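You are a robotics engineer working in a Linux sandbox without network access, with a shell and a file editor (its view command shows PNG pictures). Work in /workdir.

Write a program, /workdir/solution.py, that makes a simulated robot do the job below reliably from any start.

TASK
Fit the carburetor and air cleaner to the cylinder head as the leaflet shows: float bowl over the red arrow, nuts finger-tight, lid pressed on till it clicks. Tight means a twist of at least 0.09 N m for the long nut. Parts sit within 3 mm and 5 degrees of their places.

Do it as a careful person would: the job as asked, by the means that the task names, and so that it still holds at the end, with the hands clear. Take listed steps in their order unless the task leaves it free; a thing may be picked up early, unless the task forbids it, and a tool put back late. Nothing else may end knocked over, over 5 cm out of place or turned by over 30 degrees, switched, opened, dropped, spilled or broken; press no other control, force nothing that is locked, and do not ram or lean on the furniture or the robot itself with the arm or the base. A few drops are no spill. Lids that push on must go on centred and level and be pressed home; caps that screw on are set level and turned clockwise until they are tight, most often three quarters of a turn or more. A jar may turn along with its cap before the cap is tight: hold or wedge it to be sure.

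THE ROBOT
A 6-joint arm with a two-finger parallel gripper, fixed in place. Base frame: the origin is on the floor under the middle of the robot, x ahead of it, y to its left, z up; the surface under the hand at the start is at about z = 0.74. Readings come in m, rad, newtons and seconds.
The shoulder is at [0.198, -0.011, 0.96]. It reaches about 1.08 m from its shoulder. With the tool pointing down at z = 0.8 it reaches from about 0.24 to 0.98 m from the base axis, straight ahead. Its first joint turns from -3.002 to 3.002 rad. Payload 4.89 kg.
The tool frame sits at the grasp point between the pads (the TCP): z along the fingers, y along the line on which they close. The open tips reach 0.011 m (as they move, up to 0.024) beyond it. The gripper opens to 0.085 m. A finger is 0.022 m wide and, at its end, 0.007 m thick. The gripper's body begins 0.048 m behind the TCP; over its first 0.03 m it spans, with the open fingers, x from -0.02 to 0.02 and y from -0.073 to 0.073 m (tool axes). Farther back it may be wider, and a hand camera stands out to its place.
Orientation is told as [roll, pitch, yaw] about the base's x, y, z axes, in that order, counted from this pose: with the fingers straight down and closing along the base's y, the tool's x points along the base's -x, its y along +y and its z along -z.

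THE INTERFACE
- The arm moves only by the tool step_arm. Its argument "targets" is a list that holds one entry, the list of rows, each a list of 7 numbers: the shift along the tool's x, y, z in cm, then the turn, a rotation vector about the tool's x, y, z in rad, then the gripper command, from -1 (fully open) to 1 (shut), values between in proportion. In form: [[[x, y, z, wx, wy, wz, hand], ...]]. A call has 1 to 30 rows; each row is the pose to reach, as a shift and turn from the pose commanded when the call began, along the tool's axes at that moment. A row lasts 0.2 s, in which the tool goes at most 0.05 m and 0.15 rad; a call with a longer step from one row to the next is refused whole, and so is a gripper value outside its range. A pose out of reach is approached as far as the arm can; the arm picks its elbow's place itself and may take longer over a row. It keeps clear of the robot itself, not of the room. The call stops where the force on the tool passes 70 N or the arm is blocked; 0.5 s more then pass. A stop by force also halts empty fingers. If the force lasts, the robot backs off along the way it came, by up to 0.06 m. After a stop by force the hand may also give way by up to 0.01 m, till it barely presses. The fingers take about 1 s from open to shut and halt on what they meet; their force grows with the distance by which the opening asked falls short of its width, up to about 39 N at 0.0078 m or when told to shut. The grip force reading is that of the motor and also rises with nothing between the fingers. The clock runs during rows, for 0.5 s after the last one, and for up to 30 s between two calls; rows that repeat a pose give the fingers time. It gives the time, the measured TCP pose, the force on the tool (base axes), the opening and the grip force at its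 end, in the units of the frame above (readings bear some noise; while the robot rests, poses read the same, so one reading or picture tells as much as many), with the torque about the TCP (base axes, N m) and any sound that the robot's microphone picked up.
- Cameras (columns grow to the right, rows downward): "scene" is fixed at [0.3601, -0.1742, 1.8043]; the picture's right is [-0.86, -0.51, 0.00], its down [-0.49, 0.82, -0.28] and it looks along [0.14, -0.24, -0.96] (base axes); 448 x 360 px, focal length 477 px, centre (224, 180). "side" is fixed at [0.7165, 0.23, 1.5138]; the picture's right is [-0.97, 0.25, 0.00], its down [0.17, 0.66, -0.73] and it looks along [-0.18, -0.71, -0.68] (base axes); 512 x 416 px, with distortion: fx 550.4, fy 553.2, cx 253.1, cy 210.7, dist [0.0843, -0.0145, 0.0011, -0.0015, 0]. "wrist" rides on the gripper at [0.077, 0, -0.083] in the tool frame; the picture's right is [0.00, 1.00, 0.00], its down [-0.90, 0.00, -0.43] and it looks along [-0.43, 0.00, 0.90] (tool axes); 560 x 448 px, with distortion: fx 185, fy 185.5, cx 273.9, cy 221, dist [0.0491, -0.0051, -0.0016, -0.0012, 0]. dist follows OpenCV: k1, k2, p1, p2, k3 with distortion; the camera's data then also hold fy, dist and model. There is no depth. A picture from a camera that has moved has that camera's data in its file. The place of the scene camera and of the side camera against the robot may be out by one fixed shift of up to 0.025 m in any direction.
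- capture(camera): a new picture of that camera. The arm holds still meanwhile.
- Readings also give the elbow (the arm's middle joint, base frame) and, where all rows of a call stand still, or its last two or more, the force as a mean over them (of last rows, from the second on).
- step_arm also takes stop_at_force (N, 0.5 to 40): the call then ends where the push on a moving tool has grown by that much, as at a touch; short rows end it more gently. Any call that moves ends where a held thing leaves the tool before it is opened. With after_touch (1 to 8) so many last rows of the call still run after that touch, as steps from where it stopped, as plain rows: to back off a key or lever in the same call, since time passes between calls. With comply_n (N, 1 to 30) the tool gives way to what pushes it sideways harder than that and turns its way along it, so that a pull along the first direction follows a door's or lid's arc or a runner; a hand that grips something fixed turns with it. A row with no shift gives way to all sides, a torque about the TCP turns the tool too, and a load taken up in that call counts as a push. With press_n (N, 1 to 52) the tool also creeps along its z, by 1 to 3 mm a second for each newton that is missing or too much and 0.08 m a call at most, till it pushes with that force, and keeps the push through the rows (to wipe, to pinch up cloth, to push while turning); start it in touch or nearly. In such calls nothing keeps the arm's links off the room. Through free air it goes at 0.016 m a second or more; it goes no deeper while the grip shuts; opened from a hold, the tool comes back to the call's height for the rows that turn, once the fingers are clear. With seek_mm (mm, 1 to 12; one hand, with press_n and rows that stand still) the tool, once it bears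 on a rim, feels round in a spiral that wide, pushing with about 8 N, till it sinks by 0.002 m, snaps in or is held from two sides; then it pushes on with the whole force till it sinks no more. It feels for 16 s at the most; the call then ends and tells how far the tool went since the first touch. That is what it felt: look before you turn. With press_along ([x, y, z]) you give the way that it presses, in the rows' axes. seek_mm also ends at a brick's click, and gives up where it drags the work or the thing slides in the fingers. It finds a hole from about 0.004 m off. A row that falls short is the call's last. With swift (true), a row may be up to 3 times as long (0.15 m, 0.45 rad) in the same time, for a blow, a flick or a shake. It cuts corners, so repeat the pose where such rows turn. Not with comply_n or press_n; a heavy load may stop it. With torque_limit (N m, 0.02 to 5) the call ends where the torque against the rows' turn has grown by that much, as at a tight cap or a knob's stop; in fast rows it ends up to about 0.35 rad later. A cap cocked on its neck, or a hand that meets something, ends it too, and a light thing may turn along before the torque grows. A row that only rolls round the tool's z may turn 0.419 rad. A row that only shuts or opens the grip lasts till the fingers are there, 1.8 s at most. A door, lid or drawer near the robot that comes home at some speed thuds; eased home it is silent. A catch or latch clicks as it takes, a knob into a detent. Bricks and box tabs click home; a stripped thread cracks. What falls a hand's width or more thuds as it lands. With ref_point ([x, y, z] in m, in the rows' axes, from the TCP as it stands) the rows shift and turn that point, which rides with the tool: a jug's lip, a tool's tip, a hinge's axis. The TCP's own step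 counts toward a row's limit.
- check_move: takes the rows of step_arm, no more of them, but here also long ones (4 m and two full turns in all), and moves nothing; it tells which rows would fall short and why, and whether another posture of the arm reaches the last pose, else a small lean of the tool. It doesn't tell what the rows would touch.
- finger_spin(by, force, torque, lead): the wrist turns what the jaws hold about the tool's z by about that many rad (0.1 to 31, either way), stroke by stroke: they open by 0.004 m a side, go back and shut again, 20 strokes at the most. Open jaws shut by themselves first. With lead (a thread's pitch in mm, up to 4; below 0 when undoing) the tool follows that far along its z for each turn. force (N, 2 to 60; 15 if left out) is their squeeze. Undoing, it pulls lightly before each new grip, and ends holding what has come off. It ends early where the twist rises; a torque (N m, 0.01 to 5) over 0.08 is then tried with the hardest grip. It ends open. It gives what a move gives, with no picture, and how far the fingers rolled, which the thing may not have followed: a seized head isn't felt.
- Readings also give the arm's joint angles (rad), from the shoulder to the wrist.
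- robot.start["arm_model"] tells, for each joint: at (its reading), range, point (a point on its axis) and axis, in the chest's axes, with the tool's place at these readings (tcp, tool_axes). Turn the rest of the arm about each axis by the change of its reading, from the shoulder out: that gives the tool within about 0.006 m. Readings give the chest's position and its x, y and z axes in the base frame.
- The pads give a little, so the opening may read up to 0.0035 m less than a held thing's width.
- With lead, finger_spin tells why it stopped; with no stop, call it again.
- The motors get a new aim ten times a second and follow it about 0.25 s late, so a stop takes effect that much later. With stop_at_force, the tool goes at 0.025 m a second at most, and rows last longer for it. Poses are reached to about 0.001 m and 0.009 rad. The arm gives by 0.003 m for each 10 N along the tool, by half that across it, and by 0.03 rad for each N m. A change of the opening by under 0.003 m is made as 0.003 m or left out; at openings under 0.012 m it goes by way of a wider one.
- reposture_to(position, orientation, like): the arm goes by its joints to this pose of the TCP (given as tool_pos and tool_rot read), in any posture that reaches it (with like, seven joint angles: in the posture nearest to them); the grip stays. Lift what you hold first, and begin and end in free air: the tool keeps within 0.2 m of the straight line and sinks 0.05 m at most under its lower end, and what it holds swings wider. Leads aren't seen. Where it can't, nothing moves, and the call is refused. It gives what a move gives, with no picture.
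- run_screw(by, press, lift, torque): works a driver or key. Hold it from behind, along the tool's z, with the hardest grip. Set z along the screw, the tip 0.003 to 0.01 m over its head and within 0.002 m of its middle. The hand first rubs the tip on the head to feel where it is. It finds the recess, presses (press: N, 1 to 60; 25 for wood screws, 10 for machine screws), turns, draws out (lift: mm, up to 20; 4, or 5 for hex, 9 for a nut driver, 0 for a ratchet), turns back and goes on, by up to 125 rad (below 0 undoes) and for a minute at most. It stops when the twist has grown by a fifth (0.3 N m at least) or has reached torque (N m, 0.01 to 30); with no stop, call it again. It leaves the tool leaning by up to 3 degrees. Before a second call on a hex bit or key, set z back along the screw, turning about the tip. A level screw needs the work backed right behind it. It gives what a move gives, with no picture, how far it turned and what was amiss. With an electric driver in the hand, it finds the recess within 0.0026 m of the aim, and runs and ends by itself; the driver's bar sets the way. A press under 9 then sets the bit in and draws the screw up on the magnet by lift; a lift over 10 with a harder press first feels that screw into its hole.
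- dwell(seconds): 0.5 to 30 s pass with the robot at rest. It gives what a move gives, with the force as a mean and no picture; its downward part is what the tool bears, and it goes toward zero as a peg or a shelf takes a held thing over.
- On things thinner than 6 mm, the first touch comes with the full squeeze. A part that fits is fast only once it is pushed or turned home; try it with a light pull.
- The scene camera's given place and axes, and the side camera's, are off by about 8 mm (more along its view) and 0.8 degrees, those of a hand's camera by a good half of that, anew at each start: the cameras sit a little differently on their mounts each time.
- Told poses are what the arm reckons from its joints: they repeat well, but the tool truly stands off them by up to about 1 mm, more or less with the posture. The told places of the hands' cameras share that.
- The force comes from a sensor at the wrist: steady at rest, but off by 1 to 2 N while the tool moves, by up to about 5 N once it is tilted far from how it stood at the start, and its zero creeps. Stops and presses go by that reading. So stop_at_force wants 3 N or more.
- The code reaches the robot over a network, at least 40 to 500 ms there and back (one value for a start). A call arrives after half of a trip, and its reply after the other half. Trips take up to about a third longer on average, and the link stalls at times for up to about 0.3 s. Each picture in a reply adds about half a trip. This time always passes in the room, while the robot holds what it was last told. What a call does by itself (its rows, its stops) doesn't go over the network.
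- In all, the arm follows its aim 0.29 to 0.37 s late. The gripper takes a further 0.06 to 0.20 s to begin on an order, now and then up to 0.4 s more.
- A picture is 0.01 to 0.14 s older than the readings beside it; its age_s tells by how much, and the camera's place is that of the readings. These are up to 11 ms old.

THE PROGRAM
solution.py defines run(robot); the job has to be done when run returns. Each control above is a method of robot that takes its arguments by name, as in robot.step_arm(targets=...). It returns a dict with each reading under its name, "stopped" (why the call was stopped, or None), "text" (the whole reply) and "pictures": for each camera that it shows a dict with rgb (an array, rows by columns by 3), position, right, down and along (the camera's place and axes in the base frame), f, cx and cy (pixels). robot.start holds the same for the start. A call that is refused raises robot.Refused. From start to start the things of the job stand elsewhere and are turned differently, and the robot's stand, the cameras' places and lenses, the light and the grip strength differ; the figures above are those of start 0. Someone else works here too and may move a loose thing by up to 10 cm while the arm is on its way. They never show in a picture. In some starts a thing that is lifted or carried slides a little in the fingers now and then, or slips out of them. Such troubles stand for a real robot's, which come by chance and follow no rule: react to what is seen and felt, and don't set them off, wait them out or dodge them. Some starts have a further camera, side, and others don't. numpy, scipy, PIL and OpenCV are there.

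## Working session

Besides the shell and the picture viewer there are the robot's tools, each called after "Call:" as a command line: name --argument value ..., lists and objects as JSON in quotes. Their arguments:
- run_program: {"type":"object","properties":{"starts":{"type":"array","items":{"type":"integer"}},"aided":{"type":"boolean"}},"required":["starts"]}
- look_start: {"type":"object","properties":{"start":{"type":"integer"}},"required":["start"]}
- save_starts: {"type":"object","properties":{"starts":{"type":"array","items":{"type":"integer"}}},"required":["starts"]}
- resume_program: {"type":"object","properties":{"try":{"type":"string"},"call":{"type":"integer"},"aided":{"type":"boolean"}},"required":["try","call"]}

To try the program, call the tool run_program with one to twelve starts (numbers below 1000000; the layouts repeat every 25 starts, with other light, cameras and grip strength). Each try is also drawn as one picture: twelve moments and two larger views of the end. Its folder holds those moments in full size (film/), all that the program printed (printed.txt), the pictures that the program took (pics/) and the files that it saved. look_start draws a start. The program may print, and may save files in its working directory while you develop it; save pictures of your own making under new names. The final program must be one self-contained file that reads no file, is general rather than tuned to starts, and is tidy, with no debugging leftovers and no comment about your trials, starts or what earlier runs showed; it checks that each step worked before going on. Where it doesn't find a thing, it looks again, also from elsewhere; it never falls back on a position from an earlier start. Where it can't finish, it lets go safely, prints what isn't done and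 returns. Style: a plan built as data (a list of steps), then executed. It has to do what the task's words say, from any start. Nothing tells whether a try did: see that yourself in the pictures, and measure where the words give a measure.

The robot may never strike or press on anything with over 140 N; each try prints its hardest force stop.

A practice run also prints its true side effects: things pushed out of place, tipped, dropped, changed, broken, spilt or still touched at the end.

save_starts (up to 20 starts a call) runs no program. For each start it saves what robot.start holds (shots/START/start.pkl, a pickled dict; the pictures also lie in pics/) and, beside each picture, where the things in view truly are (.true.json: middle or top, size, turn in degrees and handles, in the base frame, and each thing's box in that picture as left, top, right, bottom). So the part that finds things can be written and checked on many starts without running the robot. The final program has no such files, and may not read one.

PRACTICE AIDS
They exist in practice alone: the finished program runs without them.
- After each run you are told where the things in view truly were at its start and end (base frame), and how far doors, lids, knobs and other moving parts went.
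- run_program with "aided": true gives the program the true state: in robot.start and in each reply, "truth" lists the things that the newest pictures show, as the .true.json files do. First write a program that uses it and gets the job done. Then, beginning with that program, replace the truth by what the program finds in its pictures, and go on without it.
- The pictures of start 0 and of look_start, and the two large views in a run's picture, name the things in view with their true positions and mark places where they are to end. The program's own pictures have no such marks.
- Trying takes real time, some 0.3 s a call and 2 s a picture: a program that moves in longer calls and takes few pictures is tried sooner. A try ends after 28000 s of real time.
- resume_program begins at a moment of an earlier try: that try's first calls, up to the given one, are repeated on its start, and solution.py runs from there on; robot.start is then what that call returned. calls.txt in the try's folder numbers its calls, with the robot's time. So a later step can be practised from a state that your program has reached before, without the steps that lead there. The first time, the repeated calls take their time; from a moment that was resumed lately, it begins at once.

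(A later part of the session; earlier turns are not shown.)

View /workdir/v/a.png

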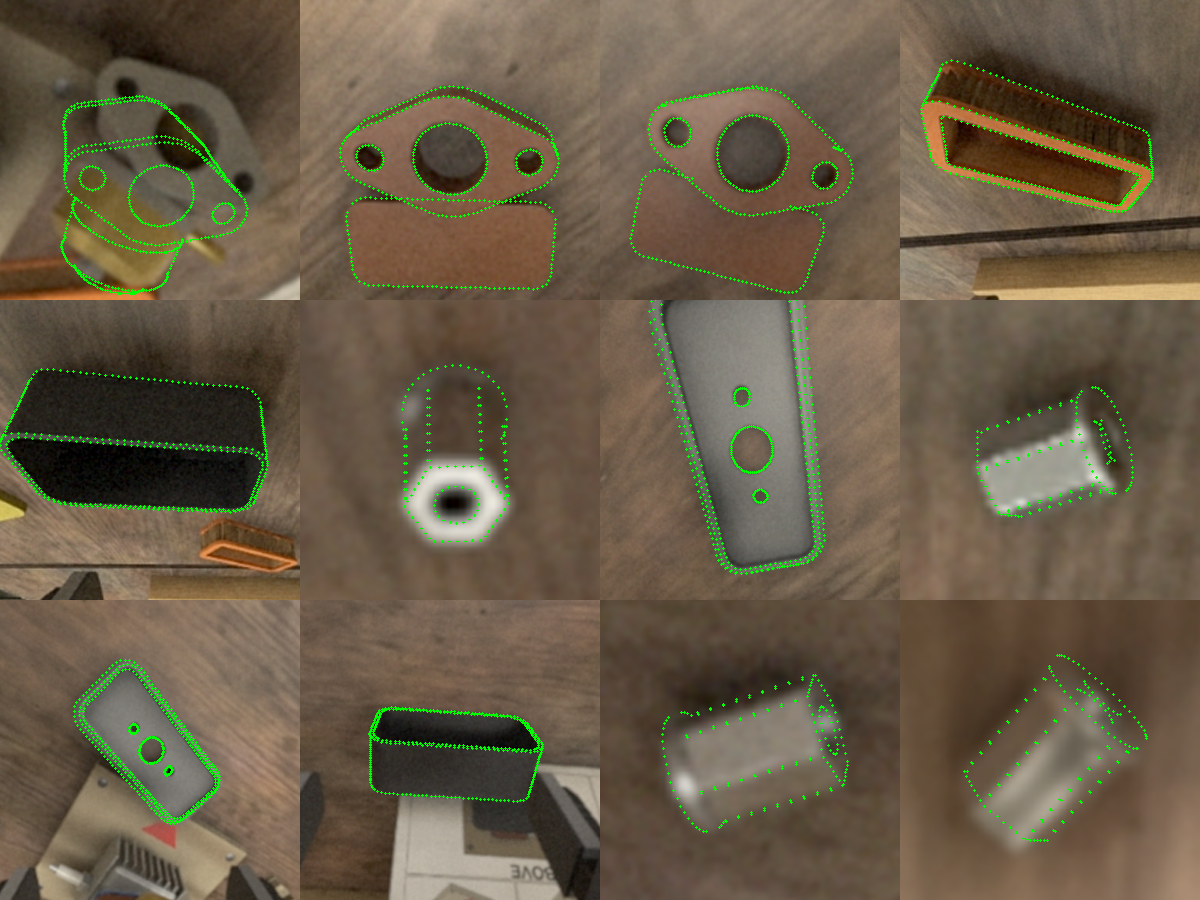

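```bash
cd /workdir && wc -l src/*.py src_v1/*.py dev/*.py && cat src/a_head.py src/b_view.py src/c_model.py
```

```text
   119 src/a_head.py
   149 src/b_view.py
   306 src/c_model.py
   200 src/d_find.py
   128 src/e_arm.py
    92 src/f_plan.py
   509 src/g_job.py
   118 src_v1/a_head.py
   149 src_v1/b_view.py
   243 src_v1/c_model.py
   170 src_v1/d_find.py
   128 src_v1/e_arm.py
    92 src_v1/f_plan.py
   509 src_v1/g_job.py
    36 dev/base.py
    74 dev/cam.py
    94 dev/dbg.py
    45 dev/dims.py
    15 dev/e1.py
    48 dev/e10.py
    15 dev/e11.py
    37 dev/e12.py
    24 dev/e2.py
    45 dev/e3.py
    20 dev/e4.py
    20 dev/e5.py
    49 dev/e6.py
    61 dev/e7.py
    31 dev/e8.py
    16 dev/e9.py
     9 dev/edit.py
    17 dev/heads.py
    26 dev/lib.py
    13 dev/mont.py
    71 dev/plan.py
    32 dev/rv.py
    12 dev/show.py
     6 dev/t1.py
    23 dev/t10.py
    10 dev/t11.py
    11 dev/t12.py
    15 dev/t2.py
    27 dev/t3.py
    15 dev/t4.py
    19 dev/t5.py
    23 dev/t6.py
    15 dev/t7.py
    11 dev/t8.py
     7 dev/t9.py
     9 dev/tab.py
    13 dev/tab2.py
     7 dev/v1.py
    12 dev/x.py
  3945 total
"""Fits the carburetor and air cleaner to the cylinder head, in the order of the leaflet.

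The hand camera is calibrated on the grain of the bench.  Edge models of the parts are then
found in its pictures.  PLAN lists the steps; each one looks at its part just before taking it,
measures it in the fingers, fits it, and checks the result.

Lengths are in metres, except in the part models, which are drawn in millimetres.  The frame of
a part has its origin in the middle of its underside, x along the two studs and the red arrow
toward -y.
"""
from dataclasses import dataclass, replace
from itertools import product

import cv2
import numpy as np
from scipy.optimize import least_squares
from scipy.spatial.transform import Rotation

MM = 0.001
BENCH_Z = 0.74
UP = np.array([0.0, 0.0, 1.0])
DOWN_AXES = np.diag([-1.0, 1.0, -1.0])      # the tool's axes at orientation [0, 0, 0]
CAMERA_IN_TOOL = np.array([0.0768, 0.0, -0.083])


class Trouble(Exception):
    """A step did not work."""


# ---------------------------------------------------------------- geometry

def turn(vector):
    return Rotation.from_rotvec(vector).as_matrix()


def turn_z(angle):
    return turn(UP * angle)


def turn_of(matrix):
    return Rotation.from_matrix(matrix).as_rotvec()


def heading(angle):
    return np.array([np.cos(angle), np.sin(angle), 0.0])


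def bearing(vector):
    return float(np.arctan2(vector[1], vector[0]))


def wrap(angle, period=2 * np.pi):
    return (angle + period / 2) % period - period / 2


def unit(vectors):
    return vectors / np.maximum(np.linalg.norm(vectors, axis=-1, keepdims=True), 1e-12)


def at_height(point, z):
    return np.array([point[0], point[1], z])


def tool_axes(yaw, lean=0.0):
    """Fingers down, then leaned so that they point along the heading `yaw`, away from the camera."""
    return turn_z(yaw) @ turn([0.0, -lean, 0.0]) @ DOWN_AXES


@dataclass
class Pose:
    p: np.ndarray
    R: np.ndarray

    @staticmethod
    def flat(point, yaw):
        return Pose(np.array(point, float), turn_z(yaw))

    def __call__(self, points):
        return np.asarray(points) @ self.R.T + self.p

    def __matmul__(self, other):
        return Pose(self(other.p), self.R @ other.R)

    def inverse(self):
        return Pose(-self.R.T @ self.p, self.R.T)

    def shifted(self, by):
        return Pose(self.p + by, self.R)

    def gap_to(self, other):
        """The distance and the angle between two poses."""
        return np.linalg.norm(other.p - self.p), np.linalg.norm(turn_of(self.R.T @ other.R))

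    def near(self, other, distance, angle):
        return bool(np.all(np.array(self.gap_to(other)) < (distance, angle)))

    @property
    def yaw(self):
        return bearing(self.R[:, 0])

    @property
    def tilt(self):
        return float(np.arccos(np.clip(self.R[2, 2], -1, 1)))


ORIGIN = Pose.flat((0, 0, 0), 0)
HALF_TURN = Pose.flat((0, 0, 0), np.pi)


def lean_of(tool):
    return float(np.arccos(np.clip(-tool.R[2, 2], -1, 1)))


def tip_reach(opening):
    """How far the fingertips stand out beyond the TCP."""
    return float(np.interp(opening, [0.015, 0.03, 0.045, 0.06, 0.072, 0.085],
                           [0.0243, 0.0237, 0.0221, 0.0191, 0.0159, 0.0113]))


# ---------------------------------------------------------------- pictures

def hand_blocks(opening):
    """Corners of convex blocks that cover what the hand camera sees of the hand (tool frame)."""
    tip, gap = tip_reach(opening) / MM, opening / 2 / MM
    sections = [[(11, gap, gap + 7.5, tip), (11, gap, gap + 14, tip - 38)],
                [(18, gap + 1, gap + 12, tip - 42), (19.5, 6, 22, -62)],
                [(14, gap + 6, gap + 24, tip - 44), (12, 45, 72, -75)],
                [(18, 0, 30, -50), (38, 0, 42, -85)]]
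    for side in (-1, 1):
        for block in sections:
            yield MM * np.array([(x, side * y, z) for half, inner, outer, z in block
                                 for x in (-half, half) for y in (inner, outer)])


def told_place(picture):
    left, _, right = np.linalg.svd(np.column_stack([picture[key] for key in ("right", "down", "along")]))
    return Pose(np.array(picture["position"], float), left @ right)


class View:
    """A picture with its camera.  `fix` is the camera's true offset from its told place."""

    def __init__(self, picture, fix=np.zeros(6), tool=None, opening=0.085):
        self.rgb = np.asarray(picture["rgb"])
        self.log = np.log(self.rgb.astype(np.float32) + 12)
        self.soft = cv2.GaussianBlur(np.sqrt(self.rgb.astype(np.float32) + 12) / 8, (0, 0), 0.6)
        self.told = told_place(picture)
        self.focal = np.array([picture["f"], picture.get("fy", picture["f"])])
        self.centre = np.array([picture["cx"], picture["cy"]]) - 0.5
        self.lens = np.array(picture.get("dist", np.zeros(5)), float)
        self.tool, self.opening = tool, opening
        self.correct(fix)

    def correct(self, fix):
        self.camera = self.told @ Pose(fix[:3], turn(fix[3:6]))
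        self.free = np.zeros(self.rgb.shape[:2], np.uint8)
        self.free[3:-3, 3:-3] = 1
        if self.tool is not None:
            for block in hand_blocks(self.opening):
                share = np.linspace(0, 1, 8)[:, None, None, None]
                edges = (block[:, None] * share + block[None] * (1 - share)).reshape(-1, 3)
                hull = cv2.convexHull(np.round(self.project(self.tool(edges))).astype(np.int32))
                cv2.fillConvexPoly(self.free, hull, 0)
            self.free = cv2.erode(self.free, np.ones((5, 5)))

    def bend(self, x, y):
        k1, k2, p1, p2, k3 = self.lens
        r2 = np.minimum(x * x + y * y, 5)
        gain = 1 + r2 * (k1 + r2 * (k2 + r2 * k3))
        return np.stack([x * gain + 2 * p1 * x * y + p2 * (r2 + 2 * x * x),
                         y * gain + p1 * (r2 + 2 * y * y) + 2 * p2 * x * y], -1)

    def project(self, points):
        local = (np.asarray(points) - self.camera.p) @ self.camera.R
        depth = np.maximum(local[..., 2], 1e-3)
        x, y = np.clip(local[..., 0] / depth, -9, 9), np.clip(local[..., 1] / depth, -9, 9)
        return self.bend(x, y) * self.focal + self.centre

    def rays(self, pixels):
        target = (np.asarray(pixels, float) - self.centre) / self.focal
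        guess = target.copy()
        for _ in range(12):
            guess += target - self.bend(guess[..., 0], guess[..., 1])
        return np.concatenate([guess, np.ones_like(guess[..., :1])], -1)

    @staticmethod
    def sample(image, pixels):
        grid = pixels.astype(np.float32).reshape(len(pixels), -1, 2)
        values = cv2.remap(image, grid[..., 0], grid[..., 1], cv2.INTER_LINEAR)
        return values.reshape(pixels.shape[:-1] + image.shape[2:])

    def sees(self, pixels):
        return self.sample(self.free, pixels) > 0


class Sheet:
    """A level grid of points, on which pictures are laid out as if seen from straight above."""

    def __init__(self, middle, half_x, half_y, step, yaw=0.0):
        self.frame, self.step = Pose.flat(at_height(middle, 0), yaw), step
        self.half = np.array([round(half_x / step), round(half_y / step)])
        self.cells = np.stack(np.meshgrid(*[np.arange(2 * n + 1) for n in self.half]), -1)

    def point(self, cells, z):
        flat = (np.asarray(cells) - self.half) * self.step
        return self.frame(np.concatenate([flat, np.full_like(flat[..., :1], z)], -1))

    def lay(self, view, z):
        """The picture's log colours on the plane at height z, and how sharply each cell is seen."""
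        points = self.point(self.cells, z)
        pixels = view.project(points)
        seen = cv2.erode(view.sees(pixels).astype(np.uint8), np.ones((5, 5)))
        drop = max(view.camera.p[2] - z, 0.0)
        sharpness = view.focal[0] * MM * drop / np.sum((points - view.camera.p) ** 2, -1)
        return view.sample(view.log, pixels), (seen * sharpness).astype(np.float32)


def grain_matches(views, sheet, z, levels):
    """Points of the bench's grain followed from each picture into each other one."""
    laid = []
    for view in views:
        colours, sharpness = sheet.lay(view, z)
        grey = colours.mean(-1)
        grain = cv2.GaussianBlur(grey, (0, 0), 1.0) - cv2.GaussianBlur(grey, (0, 0), 6.0)
        usable = cv2.erode((sharpness > 0.25).astype(np.uint8), np.ones((25, 25)))
        laid.append((np.clip(128 + 600 * grain, 0, 255).astype(np.uint8), usable))
    for i, (first, mask_i) in enumerate(laid):
        for j, (second, mask_j) in enumerate(laid[:i]):
            start = cv2.goodFeaturesToTrack(first, 120, 0.002, 20, mask=mask_i & mask_j, blockSize=9)
            if start is None:
                continue
            track = dict(winSize=(25, 25), maxLevel=levels)
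            end, there, misfit = cv2.calcOpticalFlowPyrLK(first, second, start, None, **track)
            back, home, _ = cv2.calcOpticalFlowPyrLK(second, first, end, None, **track)
            good = ((there & home > 0) & (misfit < 14) & (np.linalg.norm(back - start, axis=2) < 0.5)).ravel()
            if good.sum() > 3:
                rays = [views[k].camera.inverse()(sheet.point(cells[good, 0], z))
                        for k, cells in ((i, start), (j, end))]
                yield views[i], rays[0], views[j], rays[1]
                yield views[j], rays[1], views[i], rays[0]


def calibrate(views, middle):
    """The hand camera's offset and the bench's height that make all pictures of the bench agree."""
    sheet = Sheet(middle, 0.24, 0.24, 0.001)
    state = np.r_[np.zeros(6), BENCH_Z]
    for levels, scales in ((3, (3.0, 1.0, 0.3)), (0, (0.3,)), (0, (0.2,))):
        matches = list(grain_matches(views, sheet, state[6], levels))
        if sum(len(match[1]) for match in matches) < 200:
            raise Trouble("the hand camera could not be calibrated")

        def misfit(x):
            offset = Pose(x[:3], turn(x[3:6]))
            errors = [x[:3] / 0.02, x[3:6] / 0.05, [(x[6] - BENCH_Z) / 0.01]]
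            for one, rays, other, seen in matches:
                camera = one.told @ offset
                rays = rays @ camera.R.T
                local = (other.told @ offset).inverse()(camera.p + rays * (x[6] - camera.p[2]) / rays[:, 2:])
                errors.append(((local / local[:, 2:] - seen / seen[:, 2:])[:, :2] * other.focal).ravel())
            return np.concatenate(errors)

        for scale in scales:
            state = least_squares(misfit, state, loss="cauchy", f_scale=scale, x_scale=MM).x
        for view in views:
            view.correct(state[:6])
    return state[:6], state[6]


# ---------------------------------------------------------------- edge models

class Edges:
    """Points on the edges of a thing, each with its direction and the normal of its wall.

    half: the point lies in the middle of a thin plate, whose faces are this far off.
    girth: the point lies on the axis of a rod, whose outline is this far to the side.
    solids: the pieces that can hide the points.
    """

    def __init__(self, rows, solids=()):
        self.rows, self.solids = rows, solids
        self.point, self.along, self.normal, self.half = (rows[:, i:i + 3] for i in (0, 3, 6, 9))
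        self.girth = rows[:, 12:]

    @staticmethod
    def of(point, along, normal=0.0, thickness=0.0, girth=0.0):
        rows = np.zeros((len(point), 13))
        rows[:, :3], rows[:, 3:6], rows[:, 6:9] = point * MM, along, normal
        rows[:, 11], rows[:, 12] = thickness * MM / 2, girth * MM
        return Edges(rows)

    def __add__(self, other):
        return Edges(np.vstack([self.rows, other.rows]), self.solids + other.solids)

    def at(self, pose):
        turned = [vectors @ pose.R.T for vectors in (self.along, self.normal, self.half)]
        return Edges(np.hstack([pose(self.point), *turned, self.girth]), self.solids)

    def narrowed(self, share):
        return Edges(self.rows * np.r_[1, share, np.ones(11)])

    def above(self, z):
        return Edges(self.rows[self.point[:, 2] > z * MM], self.solids)

    def hidden(self, points, toward, depth=0.0004):
        return sum((solid.hides(points, toward, depth) for solid in self.solids), np.zeros(len(points))) > 0

    def seen_from(self, eye):
        """Points, directions and outward normals of the edges that show from `eye`."""
        toward = unit(eye - self.point)
        beside = unit(np.cross(self.along, toward)) * np.sign(self.girth)
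        points = self.point + beside * np.abs(self.girth)
        to_face = self.half * np.sign(np.sum(self.half * toward, 1, keepdims=True))
        shows = ~self.hidden(points + to_face, toward)
        points = points - to_face * np.sign(np.sum(self.normal * toward, 1, keepdims=True))
        return points[shows], self.along[shows], (self.normal + beside)[shows]


def ring(discs, count):
    """Points round some discs (x, y, radius), and the bearings of their normals; the first one comes twice."""
    angles = np.linspace(0, 2 * np.pi, count + 1)
    rays, discs = np.column_stack([np.cos(angles), np.sin(angles)]), np.array(discs, float)
    outermost = discs[np.argmax(rays @ discs[:, :2].T + discs[:, 2], 1)]
    points = outermost[:, :2] + rays * outermost[:, 2:]
    return np.vstack([points[:-1], points[:1]]), angles


def outline(discs, z, thickness=0.0, hole=False):
    """The level outline round some discs, or of a hole of that shape."""
    points, angles = ring(discs, 360)
    run = np.r_[0, np.cumsum(np.linalg.norm(np.diff(points, axis=0), axis=1))]
    marks = np.linspace(0, run[-1], 4 * round(run[-1] / np.clip(run[-1] / 110, 1, 4) / 4), endpoint=False)
    x, y, angle = (np.interp(marks, run, values) for values in (*points.T, angles))
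    normal = np.column_stack([np.cos(angle), np.sin(angle), 0 * x]) * (-1 if hole else 1)
    return Edges.of(np.column_stack([x, y, 0 * x + z]), np.cross(UP, normal), normal, thickness)


def rod(x, y, radius, low, high):
    axis = np.linspace([x, y, low], [x, y, high], round((high - low) / 1.6) + 1)
    return Edges.of(axis, UP, girth=radius) + Edges.of(axis, UP, girth=-radius)


def corners(length, width, radius, y=0.0):
    return [(i * (length / 2 - radius), y + j * (width / 2 - radius), radius) for i in (-1, 1) for j in (-1, 1)]


@dataclass
class Patch:
    """Points on a surface of one colour."""
    colour: str
    points: np.ndarray
    normals: np.ndarray


def patch(colour, z, *places):
    return Patch(colour, MM * np.array([(x, y, z) for x, y in places]), np.tile(UP, (len(places), 1)))


class Solid:
    """A convex piece of a part: the outline round some discs, drawn up from `low` to `high` in `frame`.

    holes: discs that go right through.  rims: the heights at which its outline shows as an edge.
    """

    def __init__(self, colour, discs, low, high, holes=(), rims=None, frame=ORIGIN):
        points = ring(discs, 24)[0]
        walls = unit(np.diff(points, axis=0)) @ [[0, -1, 0], [1, 0, 0]]
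        corner = np.array([(x, y, z) for z in (low, high) for x, y in points[:-1]])
        self.corners = frame(MM * corner)
        self.normals = np.vstack([walls, UP, -UP]) @ frame.R.T
        self.limits = (self.corners @ self.normals.T).max(0)

        thin = high - low <= 4
        levels = [((low + high) / 2, high - low)] if thin else [(z, 0) for z in ((low, high) if rims is None else rims)]
        edges = [outline(shape, z, thickness, shape is not discs)
                 for z, thickness in levels for shape in [discs] + [[hole] for hole in holes]]
        edges += [rod(*disc, low + 1.5, high - 1.5) for disc in discs if high - low > 9]
        self.edges = sum(edges, Edges(np.zeros((0, 13)), (self,))).at(frame)

        grid = np.array(list(product(*np.linspace(points.min(0), points.max(0), 11).T)))
        inside = np.all(grid @ walls[:, :2].T < np.sum(points[:-1] * walls[:, :2], 1) - 1.5, 1)
        for x, y, radius in holes:
            inside &= np.hypot(*(grid - (x, y)).T) > radius + 1.5
        side = outline(discs, 0)
        spots = [(x, y, z, *normal) for x, y in grid[inside] for z, normal in ((low, -UP), (high, UP))]
        spots += [(x, y, z, *normal) for (x, y, _), normal in zip(side.point[::2] / MM, side.normal[::2])
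                  for z in np.linspace(low, high, 5)[1:-1] if high - low > 9]
        self.patch = Patch(colour, frame(MM * np.array(spots)[:, :3]), np.array(spots)[:, 3:] @ frame.R.T)

    def hides(self, points, toward, depth):
        """Whether the rays from the points pass through the piece by more than `depth`."""
        rate = toward @ self.normals.T
        reach = (self.limits - depth - points @ self.normals.T) / np.where(rate == 0, 1e-12, rate)
        return np.maximum(np.where(rate < 0, reach, 0).max(-1), 0) < np.where(rate >= 0, reach, np.inf).min(-1)


@dataclass
class Block:
    """A box that the hand must keep out of."""
    pose: Pose
    half: np.ndarray

    def at(self, pose):
        return Block(pose @ self.pose, self.half)

    def distance(self, points):
        beyond = np.abs((points - self.pose.p) @ self.pose.R) - self.half
        return np.linalg.norm(np.maximum(beyond, 0), axis=-1) + np.minimum(beyond.max(-1), 0)

    def points(self):
        return self.pose(self.half * np.array(list(product((-1, 0, 1), repeat=3))))


def block(length, width, height, x=0.0, y=0.0, z=0.0, lean=0.0):
    foot = Pose(MM * np.array([x, y, z]), turn([-lean, 0, 0]))
    return Block(foot @ Pose.flat(UP * height * MM / 2, 0), MM * np.array([length, width, height]) / 2)


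@dataclass
class Pinch:
    """A way to hold a part that lies right side up: the line on which the fingers close, and where they touch."""
    across: float               # degrees from the part's x
    width: float
    touch: tuple
    floor: float                # the fingers reach down to this height
    cost: float = 0.0           # how much less sure it is than the best one
    fits: bool = True           # else it only serves to bring the part to a better place


@dataclass(eq=False)
class Model:
    name: str
    edges: Edges
    bulk: list                  # blocks that hold it
    pinches: list = ()
    handles: list = ()          # (axis, width, middle): where it can be gripped however it lies
    tumbles: list = ()          # (roll, pitch) in degrees: how it may lie after a fall
    patches: list = ()
    symmetric: bool = True      # the same after half a turn
    rest: float = 0.0           # height of its underside over the bench at the start
    squeeze: float = 0.004      # how far under its width the fingers are told to go
    soft: bool = False          # it squashes between them

    def __post_init__(self):
        self.patches = self.patches or [solid.patch for solid in self.edges.solids]
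        self.points = np.vstack([piece.points() for piece in self.bulk])
        self.corners = np.vstack([solid.corners for solid in self.edges.solids] or [self.points])

    def lying(self, roll, pitch):
        """Its pose, so turned, on a level surface and over its origin."""
        axes = turn(np.radians([0, pitch, 0])) @ turn(np.radians([roll, 0, 0]))
        return Pose(-at_height(axes @ self.bulk[0].pose.p, (self.corners @ axes[2]).min()), axes)


def made_of(*solids):
    return sum((solid.edges for solid in solids[1:]), solids[0].edges)


# Colours as (brightness, red over green, blue over green), in logs against the bench's own colour:
# the middle of the range and its half width.
COLOURS = {
    "blue": ((0.2, -0.56, 0.5), (0.9, 0.3, 0.3)),
    "red": ((0.05, 0.58, -0.02), (0.8, 0.3, 0.2)),
    "brass": ((0.3, -0.04, -0.38), (1.0, 0.15, 0.22)),
    "brown": ((-0.2, 0.22, -0.1), (0.9, 0.22, 0.24)),
    "metal": ((0.4, -0.17, 0.12), (0.9, 0.11, 0.14)),
    "mirror": ((0.5, -0.12, 0.08), (1.1, 0.18, 0.2)),
    "grey": ((0.05, -0.18, 0.17), (0.65, 0.1, 0.1)),
    "black": ((-0.55, -0.15, 0.15), (0.65, 0.1, 0.11)),
    "orange": ((0.1, 0.47, -0.54), (0.7, 0.25, 0.3)),
    "yellow": ((0.3, -0.05, -0.65), (0.7, 0.14, 0.3)),
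    "beige": ((0.4, -0.08, -0.08), (0.6, 0.1, 0.13)),
    "paper": ((0.8, -0.13, 0.05), (0.5, 0.1, 0.15)),
}

X, Y, Z = np.eye(3)
STUD_X = 21.5
STUD_TIP_Z = 152.0
PORT_Z = 64.0
HOLES = [(0, 0, 10), (STUD_X, 0, 3.6), (-STUD_X, 0, 3.6)]
LEANING = [(15, 0), (30, 0), (0, 9), (0, 18)]
BOWL = Pose(MM * 26 * UP, turn([np.pi / 2, 0, 0]))
NUT_LYING = Pose(MM * np.array([9, 0, 7.2]), turn([0, -np.radians(93), 0]) @ turn_z(np.pi / 2))
NUT_ON_HEAD = Pose(MM * 18 * UP, turn([np.pi, 0, 0]))


def diamond(margin=0.0):
    return [(0, 0, 16.9 + margin), (STUD_X, 0, 7.9 + margin), (-STUD_X, 0, 7.9 + margin)]


def side_pinches(width, z, floor):
    return [Pinch(90, width, (x, 0, z), floor, 0.01 * abs(x)) for x in (0, -20, 20, -38, 38)]


def side_handles(width, z):
    return [(Y, width, (x, 0, z)) for x in (0, -38, 38)]


def flat_part(name, colour, thickness, margin):
    length, width = 58.8 + 2 * margin, 33.8 + 2 * margin
    return Model(
        name, made_of(Solid(colour, diamond(margin), 0, thickness, HOLES)), [block(length, width, thickness)],
        [Pinch(0, length, (0, 0, thickness / 2), thickness - 7), Pinch(90, width, (0, 0, thickness - 0.2), 0.3, 1.0)],
        [(X, length, (0, 0, thickness)), (Y, width, (0, 0, thickness))], LEANING + [(0, 30)], rest=0.014)


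def hollow_part(name, colour, length, width, radius, height, wall, floor):
    """A box with rounded corners that is open underneath."""
    inner_rim = outline(corners(length - 2 * wall, width - 2 * wall, radius - wall), 0, hole=True)
    return Model(
        name, made_of(Solid(colour, corners(length, width, radius), 0, height)) + inner_rim,
        [block(length, width, height)], side_pinches(width, (floor + height) / 2 + 2, floor),
        side_handles(width, height / 2) + [(Z, height, (0, y * (width / 2 - 2), height / 2)) for y in (-1, 1)],
        LEANING + [(90, 0), (180, 0), (0, 90)])


PORT_GASKET = flat_part("port gasket", "blue", 1.5, 1.3)
CARB_GASKET = flat_part("carburetor gasket", "red", 1.5, 1.3)
SPACER = flat_part("spacer plate", "brass", 4.0, 0.0)
INSULATOR = Model(
    "insulator block",
    made_of(Solid("brown", diamond(), 0, 14, HOLES), Solid("brown", corners(60, 28, 5.5, y=27), 0, 3)),
    [block(58.8, 33.8, 14), block(60, 28, 3, y=27)],
    [Pinch(0, 58.8, (0, 0, 11), 3.5)] + [Pinch(across, 33.8, (0, 0, 11), 4.5, 0.3) for across in (66, 90, 114)],
    [(X, 58.8, (0, 0, 7)), (X, 60, (0, 30, 1.5))] + [(Z, 14, (x, 0, 7)) for x in (-18, 18)],
    [(roll, 0) for roll in (20, -20, 90, -80, 160, 180, -160)] + [(0, pitch) for pitch in (18, -18, 90, -90)],
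    symmetric=False)
CARBURETOR = Model(
    "carburetor",
    made_of(Solid("metal", diamond(), 47, 52, HOLES), Solid("metal", diamond(), 0, 5, HOLES),
            Solid("metal", [(0, 0, 14), (STUD_X, 0, 7.4), (-STUD_X, 0, 7.4)], 5, 47, rims=()),
            Solid("brass", [(0, 0, 21.2)], 22.5, 39, frame=BOWL),
            Solid("brass", [(0, 0, 15)], 39, 45, rims=(45,), frame=BOWL)),
    [block(58.8, 44, 52, y=5), block(46, 32, 48, y=-33)],
    [Pinch(0, 58.8, (0, 0, 48), 36), Pinch(0, 42.4, (0, -35, 26), 17, fits=False)],
    [(X, 58.8, (0, 0, z)) for z in (10, 26, 42)] + [(Z, 52, (x, 0, 26)) for x in (-20, 20)]
    + [(heading(angle)[[0, 2, 1]], 42.4, (0, -31, 26)) for angle in np.arange(6) * np.pi / 6],
    [(roll, 0) for roll in range(30, 360, 30)] + list(product(range(0, 360, 60), (-55, 55))) + [(0, 90), (0, -90)],
    symmetric=False, squeeze=0.008)
BASE = Model(
    "air cleaner base",
    made_of(Solid("grey", corners(124, 60, 14), 0, 4, HOLES))
    + outline(corners(116.5, 52.3, 11.2), 12) + outline(corners(111.5, 47.3, 8.8), 12, hole=True),
    [block(124, 60, 4)] + [piece for i in (-1, 1) for piece in (block(116, 3, 12, y=25 * i), block(3, 52, 12, x=57 * i))],
    side_pinches(60, 3.5, 0.8), side_handles(60, 6), LEANING + [(180, 0), (162, 0), (180, 10)])
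FILTER = hollow_part("pleated filter", "orange", 109.5, 45.4, 9.5, 28, 7, 12)
FOAM = Model(
    "foam pad", made_of(Solid("yellow", corners(108, 44, 9.5), 0, 9)), [block(108, 44, 9)],
    side_pinches(44, 7.3, 1.6), side_handles(44, 6), LEANING, squeeze=0.011, soft=True)
LID = hollow_part("air cleaner lid", "black", 124.3, 60, 14.5, 43, 2.5, 20)
NUT = Model(        # drawn standing on its flange, then laid on its side with the flange toward +x
    "long nut",
    made_of(Solid("mirror", [(*6.7 * heading(angle)[:2], 0.1) for angle in np.arange(6) * np.pi / 3], 1.4, 18,
                  [(0, 0, 2.9)], (18,), NUT_LYING),
            Solid("mirror", [(0, 0, 7.2)], 0, 1.4, [(0, 0, 2.9)], frame=NUT_LYING)),
    [block(18, 14, 14)],
    [Pinch(90, 13.8, (-4, 0, 6.5), 1.3), Pinch(0, 18.2, (0, 0, 6.5), 1.3, fits=False)]
    + [Pinch(across, 15, (0, 0, 6.5), 1.3, 0.3, fits=False) for across in (75, 105)],
    [(Y, 14, (0, 0, 7)), (X, 18.2, (0, 0, 7))], [(0, 93), (0, -87)], symmetric=False, squeeze=0.008)
HEAD = Model(
    "cylinder head",
    sum([outline([(x, y, 4)], 18.5) for x in (-67.2, 67.2) for y in (-64.8, 57)]
        + [rod(x, 0, 2.8, PORT_Z + 6, STUD_TIP_Z - 3) + outline([(x, 0, 2.6)], STUD_TIP_Z) for x in (-STUD_X, STUD_X)]
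        + [outline([(0, -73.3, 0.1), (-18.7, -46.3, 0.1), (18.7, -46.3, 0.1)], 18), outline(HOLES[:1], PORT_Z, hole=True)],
        outline(corners(155.5, 143.4, 0.5, y=-4.4), 18)),
    [block(156, 144, 18, y=-4), block(68, 82, PORT_Z, y=6), block(24, 52, 58, x=-44, y=7), block(44, 18, 56, x=54, y=12)]
    + [block(6, 6, STUD_TIP_Z, x=x) for x in (-STUD_X, STUD_X)],
    patches=[patch("red", 18, (0, -60), (-6, -53), (6, -53)),
             patch("beige", 18, (-40, -62), (40, -62), (-55, -45), (55, -45), (-55, 60), (55, 60))], symmetric=False)
LEAFLET = Model(
    "leaflet", Edges.of(np.linspace([-210, 0, 0], [210, 0, 0], 105), X, -Y),
    [block(424, 20, 300, y=8, lean=0.47), block(424, 70, 265, y=160)],
    patches=[patch("paper", 2 * y, *[(x, y) for x in (-195, -120, 0, 30, 195)]) for y in (5, 20)], symmetric=False)
STAND = block(36, 66, 12.8, z=-14)
```

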